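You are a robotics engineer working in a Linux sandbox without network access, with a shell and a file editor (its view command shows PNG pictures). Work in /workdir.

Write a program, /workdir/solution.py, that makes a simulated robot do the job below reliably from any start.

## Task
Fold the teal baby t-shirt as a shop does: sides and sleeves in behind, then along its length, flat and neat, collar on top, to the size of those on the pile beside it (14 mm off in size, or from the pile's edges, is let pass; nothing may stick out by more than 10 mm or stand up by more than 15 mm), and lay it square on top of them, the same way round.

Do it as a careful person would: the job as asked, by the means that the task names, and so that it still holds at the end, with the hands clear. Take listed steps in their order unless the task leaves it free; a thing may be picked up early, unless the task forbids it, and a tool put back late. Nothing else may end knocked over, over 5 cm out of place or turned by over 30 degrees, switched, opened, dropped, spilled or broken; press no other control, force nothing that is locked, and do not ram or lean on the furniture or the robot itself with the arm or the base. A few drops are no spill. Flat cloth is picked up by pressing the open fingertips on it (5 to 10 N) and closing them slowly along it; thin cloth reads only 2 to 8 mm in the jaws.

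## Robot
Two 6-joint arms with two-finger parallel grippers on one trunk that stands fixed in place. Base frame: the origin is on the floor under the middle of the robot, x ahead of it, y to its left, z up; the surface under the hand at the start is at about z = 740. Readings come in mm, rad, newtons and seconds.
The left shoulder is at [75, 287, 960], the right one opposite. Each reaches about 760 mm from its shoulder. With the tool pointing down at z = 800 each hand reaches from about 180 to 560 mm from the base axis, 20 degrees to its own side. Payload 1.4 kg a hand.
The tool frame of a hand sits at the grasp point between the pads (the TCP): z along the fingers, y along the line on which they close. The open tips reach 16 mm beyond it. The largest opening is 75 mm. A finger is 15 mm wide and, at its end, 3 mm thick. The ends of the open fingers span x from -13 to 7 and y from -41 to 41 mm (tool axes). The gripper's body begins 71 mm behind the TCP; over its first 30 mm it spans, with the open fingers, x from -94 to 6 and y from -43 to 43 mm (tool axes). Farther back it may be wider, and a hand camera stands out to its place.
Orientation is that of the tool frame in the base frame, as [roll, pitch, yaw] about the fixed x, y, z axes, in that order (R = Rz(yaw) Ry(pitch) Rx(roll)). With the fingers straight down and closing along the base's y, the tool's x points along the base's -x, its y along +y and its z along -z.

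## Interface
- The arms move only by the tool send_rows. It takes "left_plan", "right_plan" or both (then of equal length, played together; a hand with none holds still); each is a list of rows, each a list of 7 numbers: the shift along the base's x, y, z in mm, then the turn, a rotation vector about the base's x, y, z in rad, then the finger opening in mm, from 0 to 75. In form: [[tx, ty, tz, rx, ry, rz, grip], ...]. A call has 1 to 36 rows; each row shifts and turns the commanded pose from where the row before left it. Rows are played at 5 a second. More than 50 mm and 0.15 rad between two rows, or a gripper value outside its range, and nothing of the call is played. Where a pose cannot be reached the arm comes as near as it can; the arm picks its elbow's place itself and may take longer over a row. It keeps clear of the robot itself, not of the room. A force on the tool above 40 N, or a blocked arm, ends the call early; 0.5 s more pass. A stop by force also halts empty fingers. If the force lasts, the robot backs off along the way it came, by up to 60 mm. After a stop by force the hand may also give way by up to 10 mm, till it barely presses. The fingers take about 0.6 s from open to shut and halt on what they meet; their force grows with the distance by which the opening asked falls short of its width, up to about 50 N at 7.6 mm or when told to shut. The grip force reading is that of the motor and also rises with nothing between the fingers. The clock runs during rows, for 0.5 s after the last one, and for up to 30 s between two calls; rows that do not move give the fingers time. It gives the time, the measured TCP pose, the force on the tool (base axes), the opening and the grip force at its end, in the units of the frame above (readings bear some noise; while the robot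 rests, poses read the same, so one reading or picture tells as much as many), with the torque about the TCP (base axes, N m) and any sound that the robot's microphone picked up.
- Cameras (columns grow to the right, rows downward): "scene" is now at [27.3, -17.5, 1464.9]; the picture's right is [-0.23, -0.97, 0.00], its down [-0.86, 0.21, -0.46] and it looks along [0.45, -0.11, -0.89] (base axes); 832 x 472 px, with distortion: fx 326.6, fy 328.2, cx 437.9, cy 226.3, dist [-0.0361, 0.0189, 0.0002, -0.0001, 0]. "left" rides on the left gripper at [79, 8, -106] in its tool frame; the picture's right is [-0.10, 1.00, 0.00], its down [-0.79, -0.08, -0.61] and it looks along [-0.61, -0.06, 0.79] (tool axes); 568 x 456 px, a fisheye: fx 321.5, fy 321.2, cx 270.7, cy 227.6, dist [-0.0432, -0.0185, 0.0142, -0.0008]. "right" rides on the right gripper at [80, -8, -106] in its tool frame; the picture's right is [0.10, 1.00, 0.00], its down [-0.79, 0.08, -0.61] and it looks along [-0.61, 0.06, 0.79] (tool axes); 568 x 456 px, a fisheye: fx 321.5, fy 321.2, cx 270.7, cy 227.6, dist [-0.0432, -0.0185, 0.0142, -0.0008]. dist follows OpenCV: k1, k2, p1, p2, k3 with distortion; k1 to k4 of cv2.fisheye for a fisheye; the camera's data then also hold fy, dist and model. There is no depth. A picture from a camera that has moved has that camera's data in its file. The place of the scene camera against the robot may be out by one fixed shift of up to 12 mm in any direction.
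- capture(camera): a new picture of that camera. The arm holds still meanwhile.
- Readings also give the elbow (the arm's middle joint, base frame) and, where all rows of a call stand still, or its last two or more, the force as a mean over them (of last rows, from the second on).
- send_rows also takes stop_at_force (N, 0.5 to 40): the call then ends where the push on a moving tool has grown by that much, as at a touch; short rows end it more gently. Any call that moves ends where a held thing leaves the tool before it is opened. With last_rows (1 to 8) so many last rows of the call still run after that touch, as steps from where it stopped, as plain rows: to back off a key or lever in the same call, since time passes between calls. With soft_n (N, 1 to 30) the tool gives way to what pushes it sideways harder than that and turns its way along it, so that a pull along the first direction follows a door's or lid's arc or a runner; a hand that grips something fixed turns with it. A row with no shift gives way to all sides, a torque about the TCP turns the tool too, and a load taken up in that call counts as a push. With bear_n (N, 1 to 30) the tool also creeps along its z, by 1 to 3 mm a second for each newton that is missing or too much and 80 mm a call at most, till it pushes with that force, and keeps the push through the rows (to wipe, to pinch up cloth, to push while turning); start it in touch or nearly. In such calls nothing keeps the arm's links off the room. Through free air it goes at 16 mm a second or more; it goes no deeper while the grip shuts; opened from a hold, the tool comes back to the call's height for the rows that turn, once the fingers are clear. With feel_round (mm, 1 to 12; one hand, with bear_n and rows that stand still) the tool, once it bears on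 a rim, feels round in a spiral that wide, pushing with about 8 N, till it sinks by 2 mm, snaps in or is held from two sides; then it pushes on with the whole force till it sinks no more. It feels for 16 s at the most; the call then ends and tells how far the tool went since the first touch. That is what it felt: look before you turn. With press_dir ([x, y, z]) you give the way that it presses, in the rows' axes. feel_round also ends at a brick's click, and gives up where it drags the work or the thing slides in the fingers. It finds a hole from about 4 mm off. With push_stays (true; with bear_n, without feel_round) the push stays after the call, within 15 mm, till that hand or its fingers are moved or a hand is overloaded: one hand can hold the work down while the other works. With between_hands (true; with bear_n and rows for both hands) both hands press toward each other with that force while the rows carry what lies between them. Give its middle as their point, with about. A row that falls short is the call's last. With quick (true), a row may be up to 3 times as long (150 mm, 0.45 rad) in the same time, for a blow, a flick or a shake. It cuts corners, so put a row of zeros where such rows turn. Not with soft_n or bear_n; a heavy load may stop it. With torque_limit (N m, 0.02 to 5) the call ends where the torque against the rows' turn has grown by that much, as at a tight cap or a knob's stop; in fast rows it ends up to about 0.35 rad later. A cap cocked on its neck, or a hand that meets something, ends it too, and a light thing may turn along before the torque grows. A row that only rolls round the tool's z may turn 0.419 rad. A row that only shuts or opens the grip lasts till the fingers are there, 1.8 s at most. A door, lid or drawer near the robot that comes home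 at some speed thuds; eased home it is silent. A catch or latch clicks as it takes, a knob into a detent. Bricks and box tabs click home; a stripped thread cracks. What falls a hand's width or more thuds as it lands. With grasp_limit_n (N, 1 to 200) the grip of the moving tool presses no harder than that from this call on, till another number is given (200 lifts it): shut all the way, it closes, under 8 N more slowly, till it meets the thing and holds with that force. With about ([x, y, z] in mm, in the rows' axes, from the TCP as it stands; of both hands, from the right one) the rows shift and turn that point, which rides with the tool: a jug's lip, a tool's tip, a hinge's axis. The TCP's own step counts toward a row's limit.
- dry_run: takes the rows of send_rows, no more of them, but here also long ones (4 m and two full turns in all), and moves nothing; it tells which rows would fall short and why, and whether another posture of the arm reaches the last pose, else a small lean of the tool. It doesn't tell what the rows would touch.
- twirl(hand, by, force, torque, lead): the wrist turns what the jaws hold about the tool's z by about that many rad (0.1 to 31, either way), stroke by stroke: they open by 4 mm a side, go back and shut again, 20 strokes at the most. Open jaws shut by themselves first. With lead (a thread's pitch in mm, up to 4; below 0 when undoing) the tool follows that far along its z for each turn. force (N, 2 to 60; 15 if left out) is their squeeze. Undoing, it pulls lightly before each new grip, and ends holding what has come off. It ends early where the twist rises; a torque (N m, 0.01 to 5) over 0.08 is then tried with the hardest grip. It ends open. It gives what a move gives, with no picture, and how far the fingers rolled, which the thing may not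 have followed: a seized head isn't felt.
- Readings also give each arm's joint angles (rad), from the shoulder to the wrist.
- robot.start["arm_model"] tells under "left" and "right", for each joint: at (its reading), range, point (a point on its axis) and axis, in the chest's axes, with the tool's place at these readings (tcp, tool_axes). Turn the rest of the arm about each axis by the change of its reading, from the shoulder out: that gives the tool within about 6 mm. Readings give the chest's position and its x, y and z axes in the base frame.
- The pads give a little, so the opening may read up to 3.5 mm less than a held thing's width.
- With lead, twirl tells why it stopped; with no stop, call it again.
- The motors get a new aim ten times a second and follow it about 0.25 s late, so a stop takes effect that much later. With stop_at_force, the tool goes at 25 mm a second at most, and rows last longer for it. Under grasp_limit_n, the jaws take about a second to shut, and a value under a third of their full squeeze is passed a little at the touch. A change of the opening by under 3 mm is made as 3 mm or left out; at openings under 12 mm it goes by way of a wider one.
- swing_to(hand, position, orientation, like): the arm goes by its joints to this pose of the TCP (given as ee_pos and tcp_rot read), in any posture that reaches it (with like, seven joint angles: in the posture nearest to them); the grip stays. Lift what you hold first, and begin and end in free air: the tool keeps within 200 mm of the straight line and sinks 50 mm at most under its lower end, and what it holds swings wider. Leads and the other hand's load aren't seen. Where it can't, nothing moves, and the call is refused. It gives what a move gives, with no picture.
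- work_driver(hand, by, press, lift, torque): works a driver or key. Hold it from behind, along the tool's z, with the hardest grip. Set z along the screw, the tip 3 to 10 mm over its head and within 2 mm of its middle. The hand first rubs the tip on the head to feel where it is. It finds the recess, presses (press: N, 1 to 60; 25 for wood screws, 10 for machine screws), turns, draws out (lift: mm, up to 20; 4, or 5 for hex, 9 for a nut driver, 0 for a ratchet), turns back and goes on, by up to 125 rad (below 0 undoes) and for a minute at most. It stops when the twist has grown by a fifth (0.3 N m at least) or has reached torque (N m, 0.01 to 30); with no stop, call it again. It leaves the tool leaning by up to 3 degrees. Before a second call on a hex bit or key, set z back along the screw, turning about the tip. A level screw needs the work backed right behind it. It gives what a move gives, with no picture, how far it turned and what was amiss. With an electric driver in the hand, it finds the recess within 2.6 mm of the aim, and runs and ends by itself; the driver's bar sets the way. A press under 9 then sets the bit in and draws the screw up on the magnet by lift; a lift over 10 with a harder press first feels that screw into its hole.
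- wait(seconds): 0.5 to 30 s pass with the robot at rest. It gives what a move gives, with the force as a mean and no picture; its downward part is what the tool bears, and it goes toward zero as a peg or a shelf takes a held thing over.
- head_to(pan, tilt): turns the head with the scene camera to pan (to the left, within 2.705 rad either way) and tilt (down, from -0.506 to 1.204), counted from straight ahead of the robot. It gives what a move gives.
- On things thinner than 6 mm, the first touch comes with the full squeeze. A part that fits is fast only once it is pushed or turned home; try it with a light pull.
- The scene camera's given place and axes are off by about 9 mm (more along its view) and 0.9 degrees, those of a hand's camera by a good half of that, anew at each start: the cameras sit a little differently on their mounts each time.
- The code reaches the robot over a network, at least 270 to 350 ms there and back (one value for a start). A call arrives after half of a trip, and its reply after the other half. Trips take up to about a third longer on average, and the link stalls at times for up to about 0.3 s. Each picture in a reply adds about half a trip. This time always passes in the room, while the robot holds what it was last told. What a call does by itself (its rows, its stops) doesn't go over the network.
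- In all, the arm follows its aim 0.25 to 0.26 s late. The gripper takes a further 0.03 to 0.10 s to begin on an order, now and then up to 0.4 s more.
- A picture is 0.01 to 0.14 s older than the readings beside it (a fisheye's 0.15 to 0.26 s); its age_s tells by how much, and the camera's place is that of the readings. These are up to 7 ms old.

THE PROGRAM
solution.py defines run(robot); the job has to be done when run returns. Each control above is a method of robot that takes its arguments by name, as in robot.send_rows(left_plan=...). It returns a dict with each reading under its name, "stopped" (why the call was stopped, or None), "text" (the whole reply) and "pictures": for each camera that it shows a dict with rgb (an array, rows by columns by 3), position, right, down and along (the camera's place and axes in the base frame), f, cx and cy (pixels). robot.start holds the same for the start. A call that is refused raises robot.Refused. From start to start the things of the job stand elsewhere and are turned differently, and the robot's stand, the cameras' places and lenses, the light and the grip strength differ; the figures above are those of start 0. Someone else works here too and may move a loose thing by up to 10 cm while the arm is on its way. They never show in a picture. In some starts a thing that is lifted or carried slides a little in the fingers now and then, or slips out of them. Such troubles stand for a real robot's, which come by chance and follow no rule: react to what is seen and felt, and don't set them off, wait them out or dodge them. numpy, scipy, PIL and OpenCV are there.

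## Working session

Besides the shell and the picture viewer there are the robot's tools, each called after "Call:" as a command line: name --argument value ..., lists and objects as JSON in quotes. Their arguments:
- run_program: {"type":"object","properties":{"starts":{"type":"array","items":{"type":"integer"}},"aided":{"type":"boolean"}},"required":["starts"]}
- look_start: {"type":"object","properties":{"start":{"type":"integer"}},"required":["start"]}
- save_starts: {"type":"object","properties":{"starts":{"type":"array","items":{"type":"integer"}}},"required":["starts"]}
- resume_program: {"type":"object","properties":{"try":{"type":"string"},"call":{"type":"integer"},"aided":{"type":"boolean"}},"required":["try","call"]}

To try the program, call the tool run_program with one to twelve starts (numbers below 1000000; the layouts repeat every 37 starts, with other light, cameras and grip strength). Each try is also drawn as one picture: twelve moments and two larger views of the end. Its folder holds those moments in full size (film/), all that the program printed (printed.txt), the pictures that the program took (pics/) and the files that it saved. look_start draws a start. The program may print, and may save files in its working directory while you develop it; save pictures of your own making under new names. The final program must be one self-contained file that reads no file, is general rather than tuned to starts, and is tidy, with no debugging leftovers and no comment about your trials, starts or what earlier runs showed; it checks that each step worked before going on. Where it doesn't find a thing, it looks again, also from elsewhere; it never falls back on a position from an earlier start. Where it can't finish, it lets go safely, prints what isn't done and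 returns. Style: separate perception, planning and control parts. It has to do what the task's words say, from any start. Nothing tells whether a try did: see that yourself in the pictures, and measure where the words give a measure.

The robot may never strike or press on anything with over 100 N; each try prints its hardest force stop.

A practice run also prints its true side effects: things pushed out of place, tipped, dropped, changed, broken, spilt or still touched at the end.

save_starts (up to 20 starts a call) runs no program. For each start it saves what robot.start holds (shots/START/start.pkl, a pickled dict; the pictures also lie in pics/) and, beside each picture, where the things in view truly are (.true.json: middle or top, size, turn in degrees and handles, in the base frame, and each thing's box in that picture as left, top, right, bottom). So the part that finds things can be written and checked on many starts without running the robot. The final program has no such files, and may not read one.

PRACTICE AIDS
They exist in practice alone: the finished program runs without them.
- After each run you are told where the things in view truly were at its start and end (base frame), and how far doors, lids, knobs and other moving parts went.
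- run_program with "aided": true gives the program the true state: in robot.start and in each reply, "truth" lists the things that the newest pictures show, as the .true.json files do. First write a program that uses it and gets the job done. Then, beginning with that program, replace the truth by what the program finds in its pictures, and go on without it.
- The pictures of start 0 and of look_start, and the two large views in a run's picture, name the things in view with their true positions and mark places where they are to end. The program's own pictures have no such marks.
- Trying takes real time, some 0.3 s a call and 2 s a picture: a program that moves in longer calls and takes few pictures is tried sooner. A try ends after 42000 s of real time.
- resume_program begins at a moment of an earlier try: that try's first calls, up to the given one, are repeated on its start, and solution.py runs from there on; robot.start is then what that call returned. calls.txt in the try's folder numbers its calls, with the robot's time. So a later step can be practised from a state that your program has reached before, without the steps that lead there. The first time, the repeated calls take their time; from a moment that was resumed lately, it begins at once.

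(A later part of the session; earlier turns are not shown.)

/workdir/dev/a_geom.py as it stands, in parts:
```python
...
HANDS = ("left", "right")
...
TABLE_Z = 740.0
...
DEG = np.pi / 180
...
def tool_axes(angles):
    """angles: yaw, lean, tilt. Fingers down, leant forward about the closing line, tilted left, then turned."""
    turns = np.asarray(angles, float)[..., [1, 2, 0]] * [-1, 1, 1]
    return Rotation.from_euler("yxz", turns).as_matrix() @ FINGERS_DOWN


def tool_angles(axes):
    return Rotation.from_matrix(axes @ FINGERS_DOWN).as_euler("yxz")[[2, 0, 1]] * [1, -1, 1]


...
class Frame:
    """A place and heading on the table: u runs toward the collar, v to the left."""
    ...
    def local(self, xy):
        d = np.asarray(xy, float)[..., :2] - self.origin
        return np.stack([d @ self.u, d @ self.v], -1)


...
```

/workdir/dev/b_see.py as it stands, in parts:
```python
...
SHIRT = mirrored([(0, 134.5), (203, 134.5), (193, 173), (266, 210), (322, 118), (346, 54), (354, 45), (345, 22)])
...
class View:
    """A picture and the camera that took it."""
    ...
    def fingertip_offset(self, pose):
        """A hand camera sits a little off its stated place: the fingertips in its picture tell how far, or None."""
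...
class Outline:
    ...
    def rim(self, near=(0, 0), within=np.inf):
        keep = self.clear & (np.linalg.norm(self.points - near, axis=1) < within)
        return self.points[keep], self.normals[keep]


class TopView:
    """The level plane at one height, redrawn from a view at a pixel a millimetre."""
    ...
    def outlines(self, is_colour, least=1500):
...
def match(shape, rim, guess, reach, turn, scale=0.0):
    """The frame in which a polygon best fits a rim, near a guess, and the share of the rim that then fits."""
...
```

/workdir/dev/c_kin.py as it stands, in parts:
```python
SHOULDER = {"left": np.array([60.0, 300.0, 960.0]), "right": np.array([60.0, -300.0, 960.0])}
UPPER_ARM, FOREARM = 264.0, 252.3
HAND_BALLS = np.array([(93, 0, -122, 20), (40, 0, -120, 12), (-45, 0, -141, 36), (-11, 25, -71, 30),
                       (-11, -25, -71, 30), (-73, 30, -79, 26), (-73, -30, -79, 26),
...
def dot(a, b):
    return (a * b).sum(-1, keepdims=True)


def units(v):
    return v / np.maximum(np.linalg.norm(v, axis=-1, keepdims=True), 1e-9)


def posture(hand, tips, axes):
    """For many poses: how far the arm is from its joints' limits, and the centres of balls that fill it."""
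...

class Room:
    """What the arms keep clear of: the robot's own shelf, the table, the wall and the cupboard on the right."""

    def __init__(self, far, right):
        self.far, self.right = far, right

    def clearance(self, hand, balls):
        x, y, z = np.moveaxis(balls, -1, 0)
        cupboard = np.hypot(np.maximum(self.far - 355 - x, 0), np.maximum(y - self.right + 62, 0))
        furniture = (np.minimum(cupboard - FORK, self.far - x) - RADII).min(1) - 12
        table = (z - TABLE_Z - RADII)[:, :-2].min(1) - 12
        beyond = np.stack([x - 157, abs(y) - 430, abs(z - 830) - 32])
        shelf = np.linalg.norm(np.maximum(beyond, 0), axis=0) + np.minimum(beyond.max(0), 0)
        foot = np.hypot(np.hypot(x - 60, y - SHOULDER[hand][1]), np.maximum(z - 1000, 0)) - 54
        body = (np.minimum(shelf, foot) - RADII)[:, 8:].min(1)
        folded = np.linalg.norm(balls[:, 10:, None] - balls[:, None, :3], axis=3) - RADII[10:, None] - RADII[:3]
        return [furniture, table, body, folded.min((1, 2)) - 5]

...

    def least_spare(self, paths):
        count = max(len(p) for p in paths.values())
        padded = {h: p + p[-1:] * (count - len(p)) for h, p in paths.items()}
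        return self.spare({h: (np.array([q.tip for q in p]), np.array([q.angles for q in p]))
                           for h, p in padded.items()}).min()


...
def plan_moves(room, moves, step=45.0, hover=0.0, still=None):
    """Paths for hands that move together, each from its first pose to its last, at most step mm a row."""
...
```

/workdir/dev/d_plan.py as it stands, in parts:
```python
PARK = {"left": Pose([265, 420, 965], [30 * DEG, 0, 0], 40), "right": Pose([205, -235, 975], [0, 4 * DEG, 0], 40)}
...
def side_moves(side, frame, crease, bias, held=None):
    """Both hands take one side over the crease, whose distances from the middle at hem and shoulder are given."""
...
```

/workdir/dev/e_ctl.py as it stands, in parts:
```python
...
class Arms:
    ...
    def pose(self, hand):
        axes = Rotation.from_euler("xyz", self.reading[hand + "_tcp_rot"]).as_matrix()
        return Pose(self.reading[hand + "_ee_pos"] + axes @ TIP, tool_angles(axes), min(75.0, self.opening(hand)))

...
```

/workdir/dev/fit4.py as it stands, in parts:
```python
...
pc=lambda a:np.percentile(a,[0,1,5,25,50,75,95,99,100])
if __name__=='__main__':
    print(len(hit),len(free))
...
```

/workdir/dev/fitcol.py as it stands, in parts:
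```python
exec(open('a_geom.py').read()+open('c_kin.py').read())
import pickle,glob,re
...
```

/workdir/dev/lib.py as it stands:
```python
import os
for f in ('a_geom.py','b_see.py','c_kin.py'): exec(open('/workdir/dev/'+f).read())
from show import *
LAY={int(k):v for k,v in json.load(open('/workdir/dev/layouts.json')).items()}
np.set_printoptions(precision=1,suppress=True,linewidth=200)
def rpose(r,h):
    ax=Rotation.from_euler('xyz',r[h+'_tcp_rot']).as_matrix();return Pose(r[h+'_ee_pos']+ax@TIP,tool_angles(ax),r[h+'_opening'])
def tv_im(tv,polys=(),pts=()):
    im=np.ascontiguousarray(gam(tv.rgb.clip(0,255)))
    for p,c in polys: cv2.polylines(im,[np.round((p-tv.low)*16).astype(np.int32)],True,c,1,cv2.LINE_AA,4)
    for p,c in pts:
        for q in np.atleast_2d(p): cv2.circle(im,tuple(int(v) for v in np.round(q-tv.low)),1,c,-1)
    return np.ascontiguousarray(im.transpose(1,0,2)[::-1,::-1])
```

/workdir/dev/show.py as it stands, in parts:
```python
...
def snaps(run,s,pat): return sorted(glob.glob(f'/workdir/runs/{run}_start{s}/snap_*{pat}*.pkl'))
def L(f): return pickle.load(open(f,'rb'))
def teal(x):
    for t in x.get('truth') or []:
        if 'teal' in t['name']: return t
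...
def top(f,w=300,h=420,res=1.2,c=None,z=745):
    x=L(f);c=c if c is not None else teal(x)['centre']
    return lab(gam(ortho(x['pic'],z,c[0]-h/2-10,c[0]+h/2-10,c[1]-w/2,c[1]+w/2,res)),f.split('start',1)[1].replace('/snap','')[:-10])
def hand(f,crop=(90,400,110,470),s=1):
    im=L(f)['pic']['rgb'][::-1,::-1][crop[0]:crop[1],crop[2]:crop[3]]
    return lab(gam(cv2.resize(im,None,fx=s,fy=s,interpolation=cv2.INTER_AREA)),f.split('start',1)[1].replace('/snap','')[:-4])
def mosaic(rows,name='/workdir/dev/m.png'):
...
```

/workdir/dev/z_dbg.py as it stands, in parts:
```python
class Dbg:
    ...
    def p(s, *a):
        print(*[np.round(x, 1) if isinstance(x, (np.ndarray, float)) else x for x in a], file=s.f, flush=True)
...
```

```bash
cd /workdir/dev; cp c_kin.py old_c_kin12.py; cp x_exp.py old_exp12.py; cp d_plan.py old_d_plan12.py; python3 - <<'E'
s=open('c_kin.py').read()
a=s.index('HAND_BALLS');b=s.index('def dot')
s=s[:a]+'''# Balls that fill the arm: link (upper arm, forearm, wrist, hand), centre in that link's axes, radius.
BALLS = np.array([(0, 80, 0, 0, 38), (0, 140, 0, 0, 38), (0, 200, 0, 0, 38),
                  (1, 0, 0, 0, 57), (1, 20, 0, 45, 55), (1, 70, 0, 42, 48), (1, 120, 0, 28, 42), (1, 165, 0, 18, 40),
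                  (1, 210, 0, 10, 36), (2, 0, 0, 0, 42), (2, 70, 0, 0, 34), (2, 70, 0, 45, 34), (2, 70, 0, 85, 34),
                  (3, 93, 0, -122, 20), (3, 40, 0, -120, 12), (3, -45, 0, -141, 34), (3, -11, 25, -71, 28),
                  (3, -11, -25, -71, 28), (3, -73, 32, -79, 26), (3, -73, -32, -79, 26), (3, -8, 0, -33, 24),
                  (3, 3, 0, 5, 10)], float)
LINK, RADII = BALLS[:, 0].astype(int), BALLS[:, 4]


'''+s[b:]
a=s.index('    bulge =');b=s.index('class Room')
s=s[:a]+'''    along = np.stack([units(elbow - shoulder), units(wrist - elbow), link], 1)
    sideways = np.broadcast_to(across[:, None], along.shape)
    frames = np.concatenate([np.stack([along, sideways, np.cross(along, sideways)], -1), axes[:, None]], 1)
    origins = np.stack([shoulder, elbow, wrist, tcp], 1)
    return slack, origins[:, LINK] + (frames[:, LINK] * BALLS[:, None, 1:4]).sum(-1)


def gaps(balls, others, mine=slice(None), theirs=slice(None)):
    a, b = balls[:, mine], others[:, theirs]
    square = dot(a, a) + dot(b, b).swapaxes(1, 2) - 2 * a @ b.swapaxes(1, 2)
    return np.sqrt(np.maximum(square, 0)) - RADII[mine, None] - RADII[theirs]


'''+s[b:]
a=s.index('        furniture =');b=s.index('    def least_spare')
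s=s[:a]+'''        furniture = (np.minimum(cupboard, self.far - x) - RADII).min(1) - 14
        table = (z - TABLE_Z - RADII)[:, :-2].min(1) - 18
        beyond = np.stack([x - 157, abs(y) - 430, abs(z - 830) - 32])
        shelf = np.linalg.norm(np.maximum(beyond, 0), axis=0) + np.minimum(beyond.max(0), 0)
        foot = np.hypot(np.hypot(x - 60, y - SHOULDER[hand][1]), np.maximum(z - 1000, 0)) - 54
        body = (np.minimum(shelf, foot) - RADII)[:, LINK >= 2].min(1)
        return [furniture, table, body, gaps(balls, balls, LINK == 3, LINK == 0).min((1, 2)) - 5]

    def spare(self, poses):
        """poses: hand -> (tips, angles). The room to spare in mm, a row for each kind of limit."""
        arms = {hand: posture(hand, tips, tool_axes(angles)) for hand, (tips, angles) in poses.items()}
        spare = [row for hand, (slack, balls) in arms.items() for row in [slack] + self.clearance(hand, balls)]
        if len(arms) == 2:
            apart, arm = gaps(arms["left"][1], arms["right"][1]), LINK < 3
            spare += [apart[:, arm].min((1, 2)) - 12, apart[:, :, arm].min((1, 2)) - 12,
                      apart[:, ~arm][:, :, ~arm].min((1, 2)) - 8]
        return np.array(spare)

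'''+s[b:]
open('c_kin.py','w').write(s)
E
cat > t.py <<'E'
from fit4 import *
exec(open('d_plan.py').read())
room=Room(2000,-2000)
sp=room.spare({h:(np.array([p[h].tip for p in hit]),np.array([p[h].angles for p in hit])) for h in HANDS})[-3:].min(0)
print('hits',pc(sp))
V=dict(cuff=(252, 184), corner=(26, 117), crease=(76, 81), end=(15, 14), arch=.42, style=((0,.1,9),(0,.1,9)))
names=[h[0]+m for h in HANDS for m in('Reach','Furn','Table','Body','Fold')]+['AA','AA','HH']
def worst(room,paths):
    a=room.spare({h:(np.array([q.tip for q in p]),np.array([q.angles for q in p])) for h,p in paths.items()});i,j=np.unravel_index(a.argmin(),a.shape);return '%d %s %d/%d'%(a.min(),names[i],j,a.shape[1])
t0=time.time()
for i,l in LAY.items():
    room=Room(l['pivot'][0]+337,l['pivot'][1]+75);F=Frame(l['hem'],l['ang']);o=''
    for side in HANDS:
        paths=plan_moves(room,side_moves(side,F,V['crease'],{h:np.zeros(3) for h in HANDS}),28,45)
        o+=' | '+worst(room,paths)+' '+' '.join(str(np.round(p[0].angles[:2]/DEG).astype(int)) for p in paths.values())
    print(i,np.round(l['hem']).astype(int),'wall',int(room.far-l['hem'][0]-354),o, 'park',int(room.least_spare({h:[PARK[h]] for h in HANDS})))
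print(time.time()-t0)
E
python3 t.py
```

```text
hits [-57.4 -48.1 -40.  -29.4 -22.7 -15.4  -4.8   4.6  18.8]
0 [270 -34] wall 103  | 7 HH 12/16 [20  1] [19 -5] | 7 rBody 0/15 [-15   1] [-28  12] park 31
1 [194  34] wall 129  | 6 rBody 0/14 [ 22 -18] [-4 -7] | 2 rBody 0/16 [-43  23] [13 -5] park 7
2 [180 -58] wall 94  | 6 rBody 13/14 [23 -4] [27 -9] | 4 rBody 0/14 [-20  -2] [15 -6] park 31
3 [234  14] wall 89  | 6 rBody 0/14 [19 -1] [ 1 -3] | 2 lFurn 0/14 [-22  11] [-16  -5] park 26
4 [214 -29] wall 109  | 7 rBody 13/14 [ 27 -13] [27 -8] | 4 lFurn 0/14 [ 2 17] [31 -2] park 26
5 [351 112] wall 73  | 7 rReach 2/16 [15 26] [29 40] | 6 AA 13/14 [-20  27] [-28  23] park 31
6 [242  43] wall 82  | 6 HH 13/14 [20  1] [48 11] | 7 rBody 5/21 [-16  36] [-56  20] park 7
7 [255  42] wall 69  | 7 rBody 0/14 [25 -1] [45 11] | 7 lFurn 1/18 [-15  37] [-44  20] park 7
8 [228  50] wall 95  | 7 HH 13/14 [23 -7] [-26  -4] | 6 HH 2/18 [-10  35] [-62  21] park 7
9 [180 -12] wall 94  | 7 rBody 0/14 [25 -6] [29 -8] | -3 lFurn 0/14 [-3 11] [-20  -5] park 4
10 [236  56] wall 88  | 5 HH 13/14 [20 -1] [53 13] | 7 rBody 0/17 [-12  35] [-61  20] park 7
11 [182 -14] wall 92  | 6 rBody 2/14 [17 -2] [19 -9] | -5 lFurn 0/14 [-38  20] [ 2 -1] park 4
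12 [284  32] wall 40  | 7 lFurn 2/14 [24  8] [30 12] | 5 lFurn 0/16 [-23  41] [-29  27] park 7
13 [280   8] wall 43  | 5 HH 11/14 [14 15] [ 2 11] | 6 lFurn 0/14 [-18  29] [-37  17] park 26
14 [279 -80] wall 95  | 6 HH 12/15 [30 -5] [34 -4] | 6 HH 12/14 [ 3 13] [-36  24] park 31
15 [274 -50] wall 100  | 7 HH 9/14 [18  7] [18  2] | 7 lFurn 0/14 [-15   4] [-37  15] park 31
16 [283  74] wall 91  | 7 HH 12/14 [18  4] [36 21] | 6 lFurn 0/14 [-15  39] [-25  23] park 7
17 [238  15] wall 85  | 5 rBody 0/14 [14  5] [17  2] | -3 lFurn 0/14 [-21  12] [-24  -4] park 26
18 [242  24] wall 82  | 7 lReach 10/14 [27  1] [54  5] | 5 HH 2/16 [-11  39] [-48  23] park 7
19 [253  46] wall 71  | 6 HH 12/14 [23  1] [47 12] | 6 rBody 4/17 [-13  36] [-43  18] park 7
20 [314  28] wall 109  | 7 HH 10/14 [17 11] [ 7 18] | 7 lReach 10/14 [-20  22] [-14  15] park 31
21 [254 -67] wall 70  | 6 rBody 4/14 [26 -5] [29 -6] | 7 rBody 3/14 [-15   8] [-42  18] park 31
22 [198 -82] wall 75  | 6 rBody 13/14 [26 -6] [ 34 -12] | 7 AA 0/14 [-17  12] [39 -7] park 31
23 [351  62] wall 73  | 7 lReach 8/14 [16 24] [30 29] | 7 lFurn 0/14 [-22  20] [-36  20] park 31
24 [306 116] wall 118  | 8 rTable 0/16 [12 18] [21 40] | 7 HH 9/14 [-22  18] [-25  17] park 31
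25 [328  -8] wall 45  | 7 HH 10/14 [19 14] [20 11] | 6 HH 10/14 [-18  22] [-18  14] park 31
26 [262  36] wall 62  | 7 rBody 0/14 [21  4] [38 11] | 5 lFurn 0/20 [-22  39] [-46  20] park 7
27 [180 -70] wall 93  | 6 rBody 13/14 [26 -4] [31 -9] | 5 rBody 0/14 [-18   2] [26 -6] park 31
28 [221   2] wall 53  | 5 HH 14/17 [28  9] [45  0] | -3 lFurn 0/14 [-40  18] [ 5 -4] park 4
29 [234  -4] wall 89  | 5 HH 11/14 [20 -2] [23 -2] | 0 lFurn 0/15 [ 1 16] [-37   0] park 26
30 [340  52] wall 84  | 7 lReach 7/14 [19 21] [34 24] | 7 lFurn 0/14 [-22  21] [-23  15] park 31
31 [214 -70] wall 110  | 6 HH 11/14 [27 -6] [ 34 -10] | 7 AA 0/14 [-17  -3] [37 -7] park 31
32 [207  -6] wall 117  | 6 rBody 2/14 [ 24 -17] [21 -8] | 5 lFurn 0/14 [-17   9] [-13  -6] park 26
33 [ 275 -102] wall 99  | 7 HH 4/15 [21  6] [20 -2] | 7 HH 13/14 [-19   8] [-40  27] park 31
34 [273 -78] wall 51  | 6 HH 12/14 [24  1] [31  3] | 7 HH 12/14 [-16  14] [-32  23] park 31
35 [178 -40] wall 95  | 6 HH 12/14 [19 -5] [23 -8] | 4 rBody 0/14 [-25   0] [ 0 -6] park 31
36 [272  48] wall 51  | 7 AA 6/14 [18  8] [31 16] | 5 lFurn 0/16 [-21  38] [-37  20] park 7
20.053234338760376
```

```bash
cd /workdir/dev; cat > t.py <<'E'
from lib import *
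rows=[]
for s in (12,23,11):
    fs=snaps('012',s,'');k=[i for i,f in enumerate(fs) if 'folded' in f][1];e=[i for i,f in enumerate(fs) if 'drawn' in f][0]
    rows.append([hand(f,(110,360,140,440),.84) for f in fs[k+1:e]][:6])
for p in (0,1):
    rows.append([top(snaps('012',s,'held_scene')[p],300,400,1.) for s in (12,14,23,11)])
mosaic(rows)
E
python3 t.py; grep -A14 "hem spare" ../runs/012_start23/log.txt | cut -c1-230
```

```text
hem spare 26.1 [array([-92.,  30.,   0.]), array([88., 30.,  0.])]
 t85.7 w1010 n22 |l tip [350 120 767] err [-0.1 3  0 ] r[-0 -0 0] F [-4 2 2] op 25.6 |r tip [344 -4 770] err [-1  1.6 4 ] r[ 0 0 -1] F [0 1 2] op 20.6 
   offset left [-4.1 -0.5]
   offset right [ 3.6 -1.8]
   align left [-1.9 -2.5] turn 1.5 share 98 scale 98 z 0.7
   align right [ 0.4 10.3] turn 0.0 share 100 scale 98 z 0.1
 t88.1 w1036 n4 |l tip [343 113 753] err [-0.8 1.6 0.1] r[-1 -1 -0] F [0 1 3] op 25.6 |r tip [344  8 756] err [-1.5 0.9 4.1] r[ 0 1 -0] F [-1 -0 2] op 20.6 
 t91.4 w1095 n21 stop_at_force |l tip [342 114 741] err [-1.9 2 17.6] r[-1 -0 -0] F [0 0 2] op 25.6 stopped in row 12 (left hand): the force on the tool changed by as much as was asked; the commanded pose now lies on the row's lin
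      ["stopped in row 12 (left hand): the force on the tool changed by as much as was asked; the commanded pose now lies on the row's line, as far along as the tool got"]
 t94.4 w1137 n21 stop_at_force |r tip [345 11 748] err [-0  3.2 24.7] r[ 1 -0 -0] F [-1 -1 3] op 20.6 stopped in row 11 (right hand): the force on the tool changed by as much as was asked; the commanded pose now lies on the row's 
      ["stopped in row 11 (right hand): the force on the tool changed by as much as was asked; the commanded pose now lies on the row's line, as far along as the tool got"]
   align left [-3.  -4.3] turn 1.2 share 95 scale 102 z -1.7
   align right [0.1 2.7] turn 0.3 share 98 scale 100 z 4.8
 t96.2 w1164 n5 |r tip [342 -2 749] err [-2.8 -1.3 0.5] r[-0 1 -0] F [0 2 1] op 20.6 
 t99.0 w1205 n11 bear_n,press_dir |l tip [329 114 741] err [-1.7 3.6 -0.8] r[0 1 1] F [2 3 9] op 0.0 |r tip [344  4 746] err [ 9.9 3.7 -1.8] r[ 0 -2 0] F [ 4 -0 10] op 2.8 
```

View /workdir/dev/m.png

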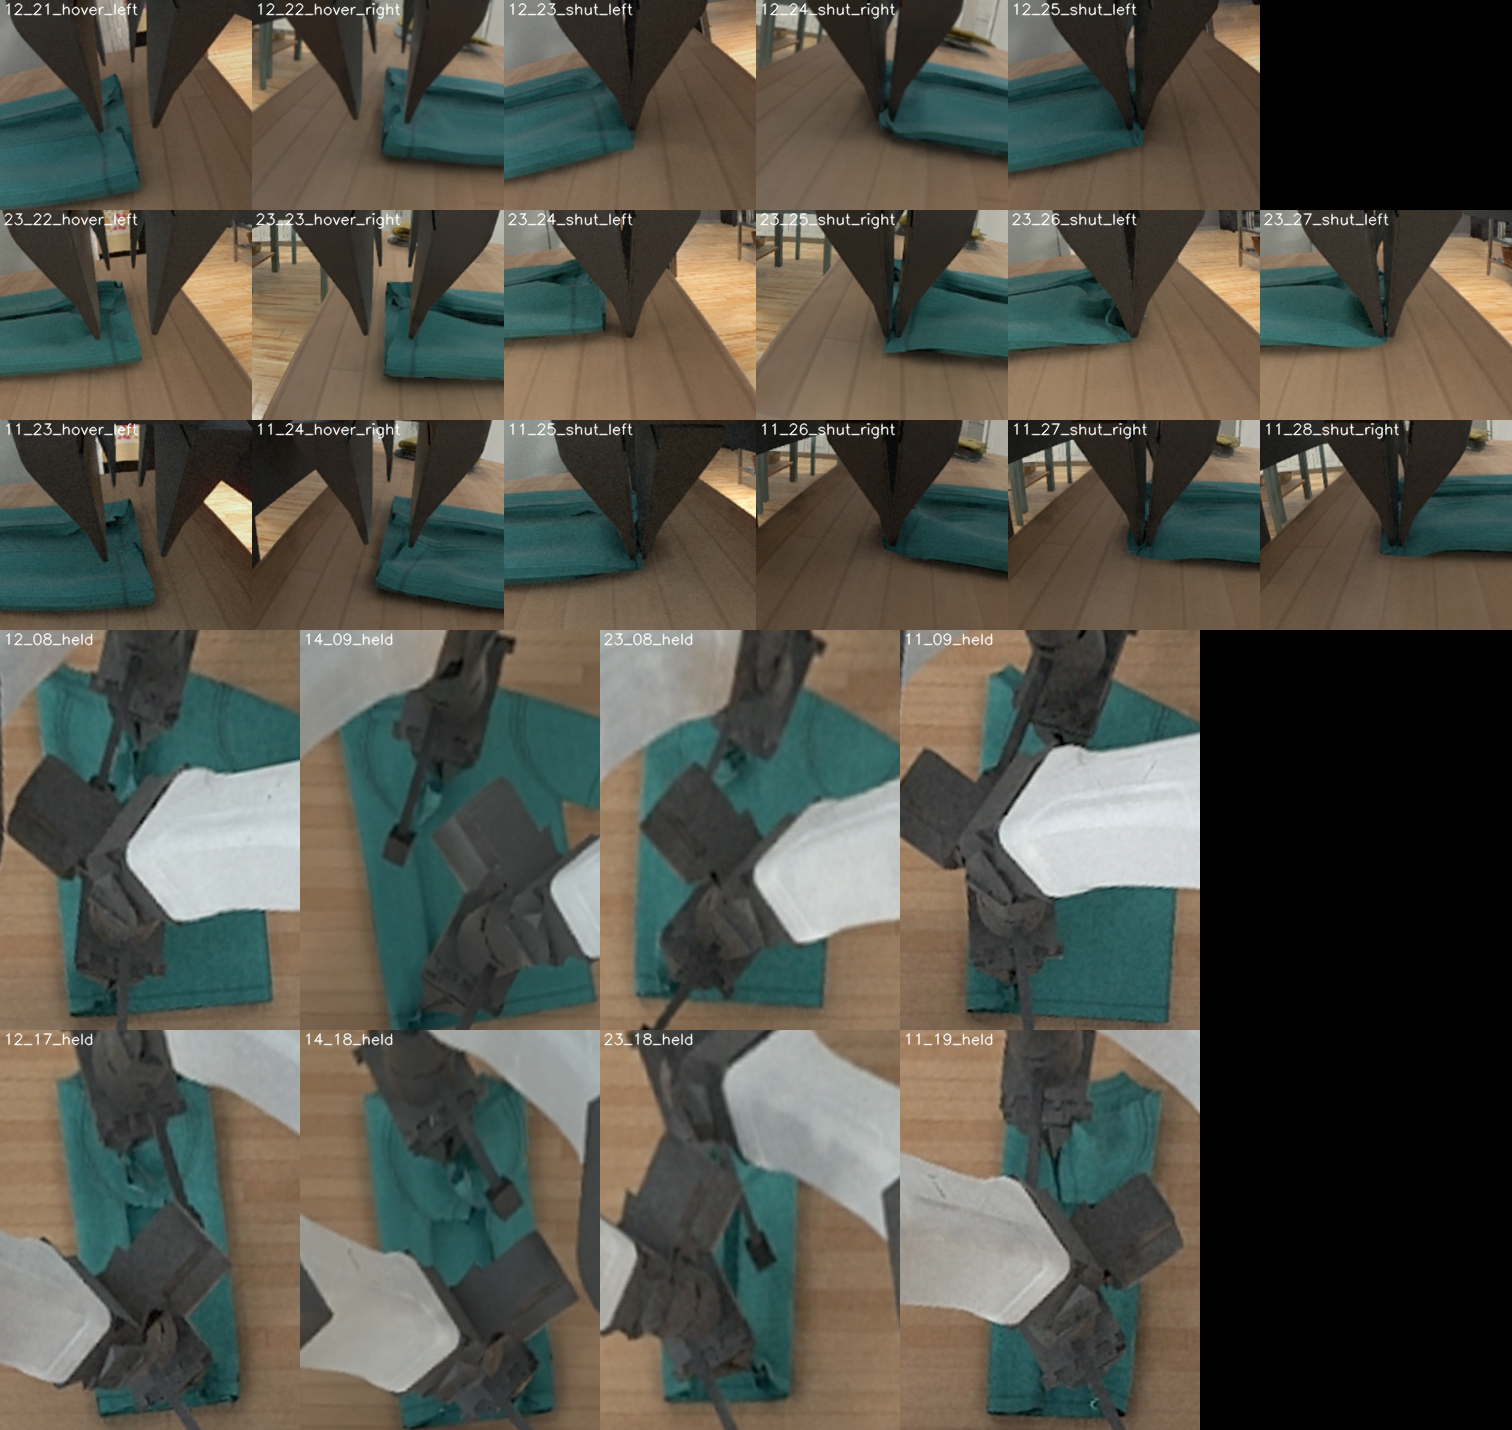

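```bash
cd /workdir/dev; grep -n "def pinch_poses" -A16 old_exp8.py; grep -n "def pinch\b" -A30 old_exp8.py; grep -n "def take" -A48 old_exp8.py | cut -c1-190; cd ../runs; for d in 008_* 011_*; do echo -n "$d: "; sed -n '/hem spare/,/drawn/p' $d/log.txt | grep PINCH | cut -c7-30 | tr '\n' ';'; echo; done
```

```text
95:    def take(self, grabs, shape, frame, thick=3, park=()):
96-        arms = self.arms
97-        way = arms.route({**{h: self.open_pose(h, g, thick + 42) for h, g in grabs.items()}, **{h: PARK[h] for h in park}})
98-        for h, g in grabs.items():
99-            way[h] += [self.open_pose(h, g, thick + 20)] * 2
100-        must(arms.play(way))
101-        for h, g in grabs.items():
102-            self.align(h, shape, frame, g.spot, height=3 if thick < 20 else 7)
103-        far = max(np.linalg.norm(self.open_pose(h, g, thick + 20).tip - arms.aim[h].tip) for h, g in grabs.items())
104-        paths = {}
105-        for h, g in grabs.items():
106-            p = self.open_pose(h, g, 3)
107-            paths[h] = ([self.open_pose(h, g, thick + 18)] * 2 if far > 12 else []) + [self.open_pose(h, g, thick + 9), p] + [p] * 4
108-        must(arms.play(paths, bear_n=6, press_dir=[0, 0, -1]))
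109-        for h in grabs:
110-            DBG.snap(self.robot, h, 'press')
111-        for h, g in grabs.items():
112-            p = arms.aim[h]
113-            paths[h] = [p.moved(g.inward * (p.grip / 2 * s * .8 + .3 * k), p.grip * (1 - s)) for k, s in enumerate((.2, .4, .6, .8, 1, 1))]
114-        must(arms.play(paths, bear_n=6, press_dir=[0, 0, -1]))
115-        for h in grabs:
116-            z = arms.pose(h).tip[2]
117-            arms.aim[h].tip[2] = z - 4.5
118-            self.bias[h][2] = z - TABLE_Z - 1
119-            DBG.snap(self.robot, h, 'shut')
120-
121-    def let_go(self, grabs, opening=22, tag='over'):
122-        out, moves, k = {}, {}, opening / 22
123-        for h, g in grabs.items():
124-            DBG.snap(self.robot, h, tag)
125-            Q = self.arms.aim[h]
126-            d = np.append(g.sense * closing_line(Q.angles), 0)
127-            out[h] = [Q.moved(d * 1, 12 * k), Q.moved(d * 4 * k, opening)]
128-            way = [Q.tip + d * a * k + b * UP for a, b in ((4, 0), (10, 3), (13, 15), (4, 45))]
129-            moves[h] = Move(out[h][-1], Pose(way[-1], Q.angles, opening), 0, (0, 0, 0), (.1, .3, .5), way=way)
130-        away = plan_moves(self.arms.room, moves, 18); DBG.spare(self.arms.room, away)
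131-        way = self.arms.route({h: PARK[h] for h in grabs}, {h: away[h][-1] for h in grabs})
132-        if not self.arms.play({h: out[h] + away[h][1:] + way[h] for h in grabs}):
133-            must(self.arms.play(self.arms.route({h: PARK[h] for h in grabs})))
134-
135-    def cuff_move(self, hand, F, grab=None):
136-        k, v = SIDE[hand], V
137-        uv = np.array([v['cu'], k * (173 + (v['cu'] - 193) * .507 - 18)])
138-        end = reflect(uv, np.array([0, k * v['hemv']]), np.array([336, k * v['shv']]))
139-        slant = np.arctan2(v['shv'] - v['hemv'], 336)
140-        first = grab.angles if grab else np.array([F.angle + k * 22 * DEG, 0, 0])
141-        flat, goal = self.at(hand, F.world(uv), 0), self.at(hand, F.world(end), 17)
142-        here = self.arms.aim[hand].tip if grab else flat
143-        last = [2 * F.angle - first[0] + 2 * k * slant, 0, k * 18 * DEG]
008_start0: 
008_start1: 
008_start11: 
008_start12: 
008_start13: 
008_start14: 
008_start17: 
008_start2: 
008_start24: 
008_start3: 
008_start30: 
008_start7: 
011_start0: left 0 True 2.9 30;right 0 True 2.9 30;
011_start1: 
011_start11: left 0 True 1.3 30;right 0 True 0.0 30;left 1 True 0.0 30;right 1 True 1.5 30;
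011_start12: left 0 True 2.5 35;right 0 True 2.1 35;right 1 True 2.1 35;
011_start14: 
011_start2: left 0 False 32.5 39;right 0 False 31.6 39;
011_start23: left 0 True 4.4 31;right 0 True 5.0 31;
011_start24: left 0 True 2.9 30;right 0 True 4.2 30;
011_start3: left 0 True 3.2 32;right 0 True 4.3 32;
011_start30: left 0 True 5.1 30;right 0 True 0.0 30;right 1 True 0.0 30;
011_start6: left 0 True 1.9 31;right 0 True 6.3 31;left 1 True 2.2 31;
011_start9: left 0 True 1.9 30;right 0 True 2.3 30;left 1 True 1.5 30;right 1 True 2.3 30;
```

```bash
cd /workdir/dev; sed -n '/def open_pose/,/def take/p' old_exp8.py | cut -c1-170; sed -n '/def length/,/def packet/p' old_exp8.py | head -24 | cut -c1-170; cd ../runs; for d in 008_*; do echo -n "$d: "; grep -E "bear_n.*\|l.*\|r" $d/log.txt | tail -1 | grep -oE "op [0-9.]+" | tr '\n' ' '; echo; done; for d in 011_start{0,11,12,23,24,3,30,6,9}; do head -1 $d/log.txt | grep -oE "'hemp': \([^)]*\)"; done
```

```text
    def open_pose(self, hand, grab, height):
        return Pose(self.at(hand, grab.spot, height) - grab.inward * (grab.opening / 2 + 1.5), grab.angles, grab.opening)

    def take(self, grabs, shape, frame, thick=3, park=()):
    def length(self, seen):
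        arms, F = self.arms, self.F
        w = self.widths(seen, F)[:, 0]
        uv = {h: np.array([20, SIDE[h] * (w[i] - V['hin'])]) for i, h in enumerate(HANDS)}
        wish = {h: np.array([F.angle - SIDE[h] * 90 * DEG, 30 * DEG, 0]) for h in HANDS}
        moves = {h: Move(Pose(self.at(h, F.world(uv[h] - [18, 0]), 0), wish[h], 35), Pose(self.at(h, F.world(uv[h] - [18, 0]), 45), wish[h], 35), 0, (.2, .15, 0), (.2, .1
        paths = plan_moves(arms.room, moves)
        DBG.p('hem spare', arms.room.least_spare(paths), [np.round(p[0].angles / DEG) for p in paths.values()])
        grabs = {h: Grab(F.world(uv[h]), F.u, 35, *paths[h][0].angles[:2]) for h in HANDS}
        self.take(grabs, seen.points, WORLD, 8)
        back = max(np.mean([arms.aim[h].tip[0] for h in HANDS]) - 240, 0)
        moves = {}
        for h in HANDS:
            p = arms.aim[h]; q = p.tip + np.append(-back * F.u, 125)
            moves[h] = Move(p, Pose(q, wish[h], 0), 0, (0, 0, 0), (.15, .2, .3), way=[p.tip, p.tip + [0, 0, 25], q])
        paths = plan_moves(arms.room, moves, 30); DBG.spare(arms.room, paths)
        must(arms.play({h: p[1:] + p[-1:] for h, p in paths.items()}))
        seen = self.shirt('drawn', 5)
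        guess = Frame(F.origin - (back + 65) * F.u, F.angle)
        G = match(STRIP, seen.rim(guess.world([354, 0]), 170), guess, 50, .15).frame
        DBG.p('drawn', back, F.local(G.origin), (G.angle - F.angle) / DEG)
        F = self.F = G
        for h in HANDS:
            p = arms.aim[h]
008_start0: op 2.6 op 2.4 
008_start1: op 35.5 op 34.7 
008_start11: op 35.1 op 35.0 
008_start12: op 2.1 op 2.3 
008_start13: op 34.8 op 35.2 
008_start14: op 34.6 op 35.0 
008_start17: op 35.4 op 35.1 
008_start2: op 35.1 op 35.4 
008_start24: op 2.2 op 3.2 
008_start3: op 2.2 op 2.4 
008_start30: op 3.1 op 2.0 
008_start7: op 1.9 op 2.4 
'hemp': (32, 4, 0.3)
'hemp': (26, 4, 0.3)
'hemp': (32, 4, 0.3)
'hemp': (32, 4, 0.3)
'hemp': (38, 4, 0.3)
'hemp': (32, 4, 0.3)
'hemp': (32, 4, 0.3)
'hemp': (32, 4, 0.3)
'hemp': (32, 4, 0.3)
```

```bash
cd /workdir/dev; cat > six.py <<'E'
from lib import *
def sdf(shape,pad=80):
    low=np.floor(shape.min(0))-pad
    inside=np.zeros((np.ptp(shape,axis=0)+2*pad).astype(int)[::-1],np.uint8)
    cv2.fillPoly(inside,[np.round((shape-low)*16).astype(np.int32)],1,shift=4)
    d=cv2.GaussianBlur(cv2.distanceTransform(1-inside,cv2.DIST_L2,5)-cv2.distanceTransform(inside,cv2.DIST_L2,5),(0,0),1.)
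    return lambda p:map_coordinates(d,(p-low).T[::-1],order=1,mode='nearest')
def six(view,pose,shape,frame,z0=4,within=260,thick=4.,show=False):
    top=TopView(view,pose.tip[:2]-within-20,pose.tip[:2]+within+20,z0)
    O=top.outlines(is_teal,600)
    pts=np.vstack([o.rim(pose.tip[:2],within)[0] for o in O]);nrm=np.vstack([o.rim(pose.tip[:2],within)[1] for o in O])
    near=np.linalg.norm(pts-pose.tip[:2],axis=1)<115
    fit=match(shape,(pts[near],nrm[near]),frame,45,.1,.03);F=fit.frame
    pts,nrm=pts[::4],nrm[::4]
    rays=np.c_[pts,np.full(len(pts),740+z0)]-view.place;D=sdf(shape)
    h=thick*(.6+.4*(units(rays[:,:2])*nrm).sum(1))
    w=np.minimum(1,(170/np.linalg.norm(rays,axis=1))**1.5)
    def proj(x):
        R=Rotation.from_rotvec(x[3:]).as_matrix();c=pose.tip+x[:3]+R@(view.place-pose.tip);r=rays@R.T
        return c[:2]+r[:,:2]*((740+h-c[2])/r[:,2])[:,None]
    sig=np.array([20,20,8,4*DEG,4*DEG,4*DEG])
    res=lambda x:np.r_[w*D(F.local(proj(x))),2*x/sig]
    x=np.zeros(6)
    for fs in (5,1.5): r=least_squares(res,x,loss='cauchy',f_scale=fs,x_scale=sig,max_nfev=30);x=r.x
    cov=np.linalg.inv(r.jac.T@r.jac)*4
    true=Rotation.from_rotvec(x[3:]).as_matrix()@pose.axes
    tip=F.local(pose.tip+x[:3])
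    return dict(x=x,sd=np.sqrt(np.diag(cov)),err=np.median(abs(r.fun[:-6])),share=(abs(r.fun[:-6])<2).mean(),tip=tip,z=pose.tip[2]+x[2]-740,ang=tool_angles(true),tip2=F.local(pose.tip),n=len(pts),uv=F.local(proj(x)))
def getview(f):
    x=L(f);h='left' if f.endswith('left.pkl') else 'right';v=View(x['pic']);p=rpose(x['reading'],h);o=v.fingertip_offset(p)
    if o is not None: v.place+=o@v.axes[:2]
    return h,v,p,x
def frame_from(f):
    x=L(f);t=teal(x);c=np.array(t['own_corners'])[:,:2];hem=(c[0]+c[1])/2;d=np.array(t['neck'][:2])-hem
    return Frame(hem,np.arctan2(d[1],d[0]))
if __name__=='__main__':
  for d in sorted(glob.glob('../runs/012_*')):
    fs=sorted(glob.glob(d+'/snap*'));F=None;out=[]
    for f in fs:
        if 'start_scene' in f or 'slid_scene' in f: F=frame_from(f)
        if 'pinched' in f: break
        if 'scene' in f: continue
        h,v,p,x=getview(f)
        try: r=six(v,p,SHIRT,F)
        except Exception as e: print(f,e);continue
        print(f[12:-4].replace('snap_',''),'read z %.0f ang'%(p.tip[2]-740),(p.angles/DEG).round(),'true z %.1f'%r['z'],'dang',(r['ang']-p.angles)[1:]/DEG,'sd',r['sd'][2].round(1),r['sd'][3:5]/DEG,'tip',r['tip'],'old',r['tip2']-r['tip'],'sh %.2f n%d op %.1f'%(r['share'],r['n'],p.grip))
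E
python3 six.py
```

```text
start0/02_first_left read z 33 ang [ 9. -2.  0.] true z 32.3 dang [ 1.2 -1.5] sd 0.5 [0.4 0.5] tip [216.9 147. ] old [ 1.5 -1.4] sh 0.85 n91 op 40.0
start0/03_hover_left read z 28 ang [18. -1. -7.] true z 27.0 dang [ 2.4 -1.6] sd 0.4 [0.5 0.7] tip [247.2 195.5] old [0.2 0.3] sh 0.81 n89 op 24.0
start0/04_hover_right read z 25 ang [22.  1. -0.] true z 24.9 dang [0.6 0.3] sd 0.5 [1.8 1.5] tip [ 16.3 123.8] old [0.5 2. ] sh 0.96 n73 op 31.0
start0/05_shut_left read z -1 ang [19. -1. -9.] true z -1.4 dang [ 0.4 -1.1] sd 0.4 [0.8 1.1] tip [249.  190.9] old [-0.3  1. ] sh 0.64 n75 op 2.2
start0/06_shut_right read z 5 ang [22.  1.  1.] true z 4.1 dang [1.2 6.8] sd 0.5 [3.  0.6] tip [ 25.3 139.3] old [-4.8 -1.2] sh 0.68 n85 op 2.2
start1/02_first_left read z 32 ang [ 10. -10.   0.] true z 31.6 dang [-0.4  1.1] sd 0.3 [0.6 0.5] tip [210.9 148.8] old [-0.4  0.1] sh 0.87 n77 op 40.0
start1/04_hover_left read z 27 ang [23.  2.  0.] true z 25.7 dang [0.8 1.9] sd 0.3 [0.7 0.7] tip [238.4 191.5] old [-0.4  0.1] sh 0.82 n79 op 23.0
start1/05_hover_right read z 23 ang [36. 10.  0.] true z 23.5 dang [-2.2  3.9] sd 0.4 [1.4 0.9] tip [ 10.7 136. ] old [0.2 2.4] sh 1.00 n52 op 33.9
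start1/06_shut_left read z 2 ang [24.  2. -2.] true z 1.3 dang [1.9 2.7] sd 0.5 [1.  1.2] tip [236. 184.] old [-0.5 -0.2] sh 0.65 n68 op 1.8
start1/07_shut_right read z 3 ang [37. 11. -1.] true z 2.4 dang [-0.3 -2.9] sd 0.5 [1.3 0.4] tip [ 24.  128.6] old [-0.6 -0.5] sh 0.96 n57 op 1.9
start11/02_first_left read z 30 ang [  6. -10.   0.] true z 30.2 dang [0.9 0.9] sd 0.6 [0.5 0.5] tip [193.3 131.3] old [ 0.4 -0.4] sh 0.99 n67 op 40.1
start11/04_hover_left read z 26 ang [16.  0.  0.] true z 25.1 dang [ 1.9 -1.1] sd 0.6 [0.7 0.8] tip [247.6 189.2] old [-0.4 -0.7] sh 0.70 n80 op 25.8
start11/05_hover_right read z 25 ang [10. -3.  0.] true z 25.2 dang [-0.8 -0.4] sd 0.5 [1.9 2.2] tip [ 22.2 136.1] old [0.7 0.5] sh 1.00 n59 op 27.9
start11/06_shut_left read z 1 ang [16. -0.  0.] true z 2.0 dang [3.7 0.6] sd 0.3 [0.6 1.1] tip [239.8 180.8] old [-0.2  1.3] sh 0.82 n67 op 1.9
start11/07_shut_right read z 6 ang [ 9. -3.  1.] true z 5.5 dang [ 1.3 -0.2] sd 0.5 [3.7 4.7] tip [ 23.3 134.4] old [0.1 0.8] sh 0.90 n41 op 1.5
start12/02_first_left read z 33 ang [ 15. -10.   0.] true z 31.6 dang [-0.9 -0.7] sd 0.8 [0.8 0.6] tip [195.9 153.8] old [-0.5 -1.2] sh 0.81 n67 op 39.9
start12/03_hover_left read z 25 ang [24.  0. -0.] true z 24.9 dang [2.5 1.4] sd 0.5 [1.1 0.9] tip [251.5 195.7] old [-1.3  1. ] sh 0.72 n81 op 26.0
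start12/04_hover_right read z 27 ang [24. 13.  0.] true z 26.3 dang [-2.9  0.7] sd 0.4 [0.7 0.6] tip [ 17.4 123.4] old [-0.   0.3] sh 0.91 n93 op 29.0
start12/05_shut_left read z 1 ang [24. -0. -0.] true z 1.3 dang [-3.3  0.9] sd 0.3 [1.3 1.6] tip [252.5 190.2] old [-0.7 -1.8] sh 0.80 n71 op 2.1
start12/06_shut_right read z 9 ang [24. 12.  0.] true z 8.5 dang [  3.2 -18.9] sd 1.1 [2.9 2.8] tip [ 22.6 134.2] old [ 0.2 -0.9] sh 0.98 n46 op 1.9
start14/02_first_left read z 31 ang [ 16. -10.   0.] true z 30.9 dang [-1.5  0.7] sd 1.1 [0.5 0.4] tip [191.2 152.8] old [ 0.4 -0.5] sh 0.94 n70 op 40.1
start14/04_hover_left read z 26 ang [26. -3. -7.] true z 26.0 dang [1.3 1.9] sd 0.7 [1.  0.8] tip [239.7 188. ] old [-0.4 -0. ] sh 0.80 n81 op 23.9
start14/05_hover_right read z 28 ang [30.  1.  0.] true z 28.3 dang [-3.4 -0.9] sd 0.6 [1.2 1.3] tip [ 22.1 112.8] old [-0.5 -0.3] sh 0.99 n76 op 30.0
start14/06_shut_left read z 2 ang [ 27.  -4. -10.] true z -0.1 dang [-0.7  2.7] sd 0.7 [1.  1.1] tip [238.1 190. ] old [-1.4 -0.5] sh 0.76 n76 op 5.3
start14/07_shut_right read z 5 ang [30.  1.  1.] true z 4.3 dang [-2.   8.4] sd 0.8 [9.2 5.6] tip [ 25.1 140.2] old [ 0.1 -0.4] sh 0.71 n72 op 1.9
start2/02_first_left read z 32 ang [ 12. -10.  -0.] true z 32.1 dang [-0.8 -0.2] sd 0.4 [0.5 0.4] tip [199.3 151.6] old [-0.1 -0.2] sh 0.95 n74 op 40.0
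start23/02_first_left read z 34 ang [ 7. 12. -0.] true z 33.1 dang [ 0.6 -0.5] sd 0.5 [0.5 0.5] tip [217.7 168.6] old [ 0.1 -0.6] sh 0.79 n90 op 40.0
start23/03_hover_left read z 25 ang [13. 19. -4.] true z 24.5 dang [ 4.  -0.1] sd 0.3 [0.5 0.9] tip [252.9 198.8] old [-0.5  0.6] sh 0.67 n93 op 26.0
start23/04_hover_right read z 26 ang [24. 29.  0.] true z 25.8 dang [0.2 0.1] sd 0.5 [1.2 1.9] tip [ 15.3 126.7] old [2.9 0.3] sh 1.00 n51 op 33.0
start23/05_shut_left read z -1 ang [13. 20. -4.] true z 0.0 dang [5.6 0.6] sd 0.5 [0.5 2.1] tip [261.1 192.2] old [-0.2  1.9] sh 0.43 n76 op 2.0
start23/06_shut_right read z 5 ang [25. 32.  1.] true z 5.6 dang [ 0.6 -2. ] sd 0.4 [0.6 0.2] tip [ 20.5 114.2] old [-0.4 -0.3] sh 0.80 n46 op 2.2
start24/02_first_left read z 33 ang [ 6. -2. -0.] true z 33.2 dang [ 0.3 -0.9] sd 0.3 [0.3 0.5] tip [207.8 138.4] old [ 0.2 -0.7] sh 0.80 n94 op 40.0
start3/02_first_left read z 33 ang [  8. -10.   0.] true z 33.3 dang [ 0. -0.] sd 0.6 [0.7 0.6] tip [218.2 160.7] old [-0.  -0.1] sh 0.75 n77 op 40.0
start3/03_hover_left read z 26 ang [17. -3. -4.] true z 25.2 dang [1.9 0.7] sd 0.3 [0.7 0.7] tip [247.6 197.3] old [-0.5 -0.3] sh 0.76 n85 op 25.9
start3/04_hover_right read z 27 ang [ 4. -3. -0.] true z 27.8 dang [ 1.1 -3.7] sd 0.5 [1.2 2. ] tip [ 23.4 124.1] old [ 0.9 -1.9] sh 0.77 n98 op 25.9
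start3/05_shut_left read z 2 ang [17. -4. -4.] true z 1.6 dang [0.3 0.3] sd 0.4 [0.8 1.1] tip [248.  188.3] old [-1.7  0.7] sh 0.78 n73 op 3.5
start3/06_shut_right read z 8 ang [ 4. -4.  1.] true z 7.5 dang [ 0.1 -0.1] sd 0.7 [3.7 4. ] tip [ 22.9 131.6] old [0.5 0. ] sh 0.93 n44 op 2.4
start30/02_first_left read z 32 ang [ 6. 10. -0.] true z 30.9 dang [ 3.2 -1. ] sd 0.4 [0.3 0.4] tip [218.2 160.4] old [ 3.2 -0.1] sh 0.84 n95 op 40.0
start6/02_first_left read z 33 ang [ 10. -10.   0.] true z 31.9 dang [1.2 1.6] sd 2.4 [0.6 0.4] tip [206.3 150.1] old [0.8 0.3] sh 0.83 n75 op 40.0
start9/02_first_left read z 31 ang [ 14. -10.   0.] true z 31.6 dang [0.9 0.2] sd 0.5 [0.8 0.8] tip [221.  154.9] old [ 0.6 -0.7] sh 0.85 n80 op 39.9
start9/04_hover_left read z 27 ang [ 28. -12.   1.] true z 25.8 dang [2.4 1.1] sd 1.0 [0.8 1. ] tip [253.1 202.9] old [ 1.1 -0.7] sh 0.74 n74 op 25.1
start9/05_hover_right read z 26 ang [45.  4.  0.] true z 26.2 dang [-0.8 -0.3] sd 0.8 [1.7 1.4] tip [  6.6 132.7] old [0.6 0.3] sh 1.00 n45 op 36.9
start9/06_shut_left read z 4 ang [ 28. -13.   0.] true z 5.0 dang [1.9 1.1] sd 0.5 [1.2 1.4] tip [252.  189.1] old [-0.2  0.8] sh 0.89 n65 op 1.5
start9/07_shut_right read z 6 ang [45.  4.  0.] true z 6.8 dang [ 0.5 -3. ] sd 0.5 [1.1 0.3] tip [ 21.3 119.6] old [1.4 0.9] sh 0.84 n70 op 1.9
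```

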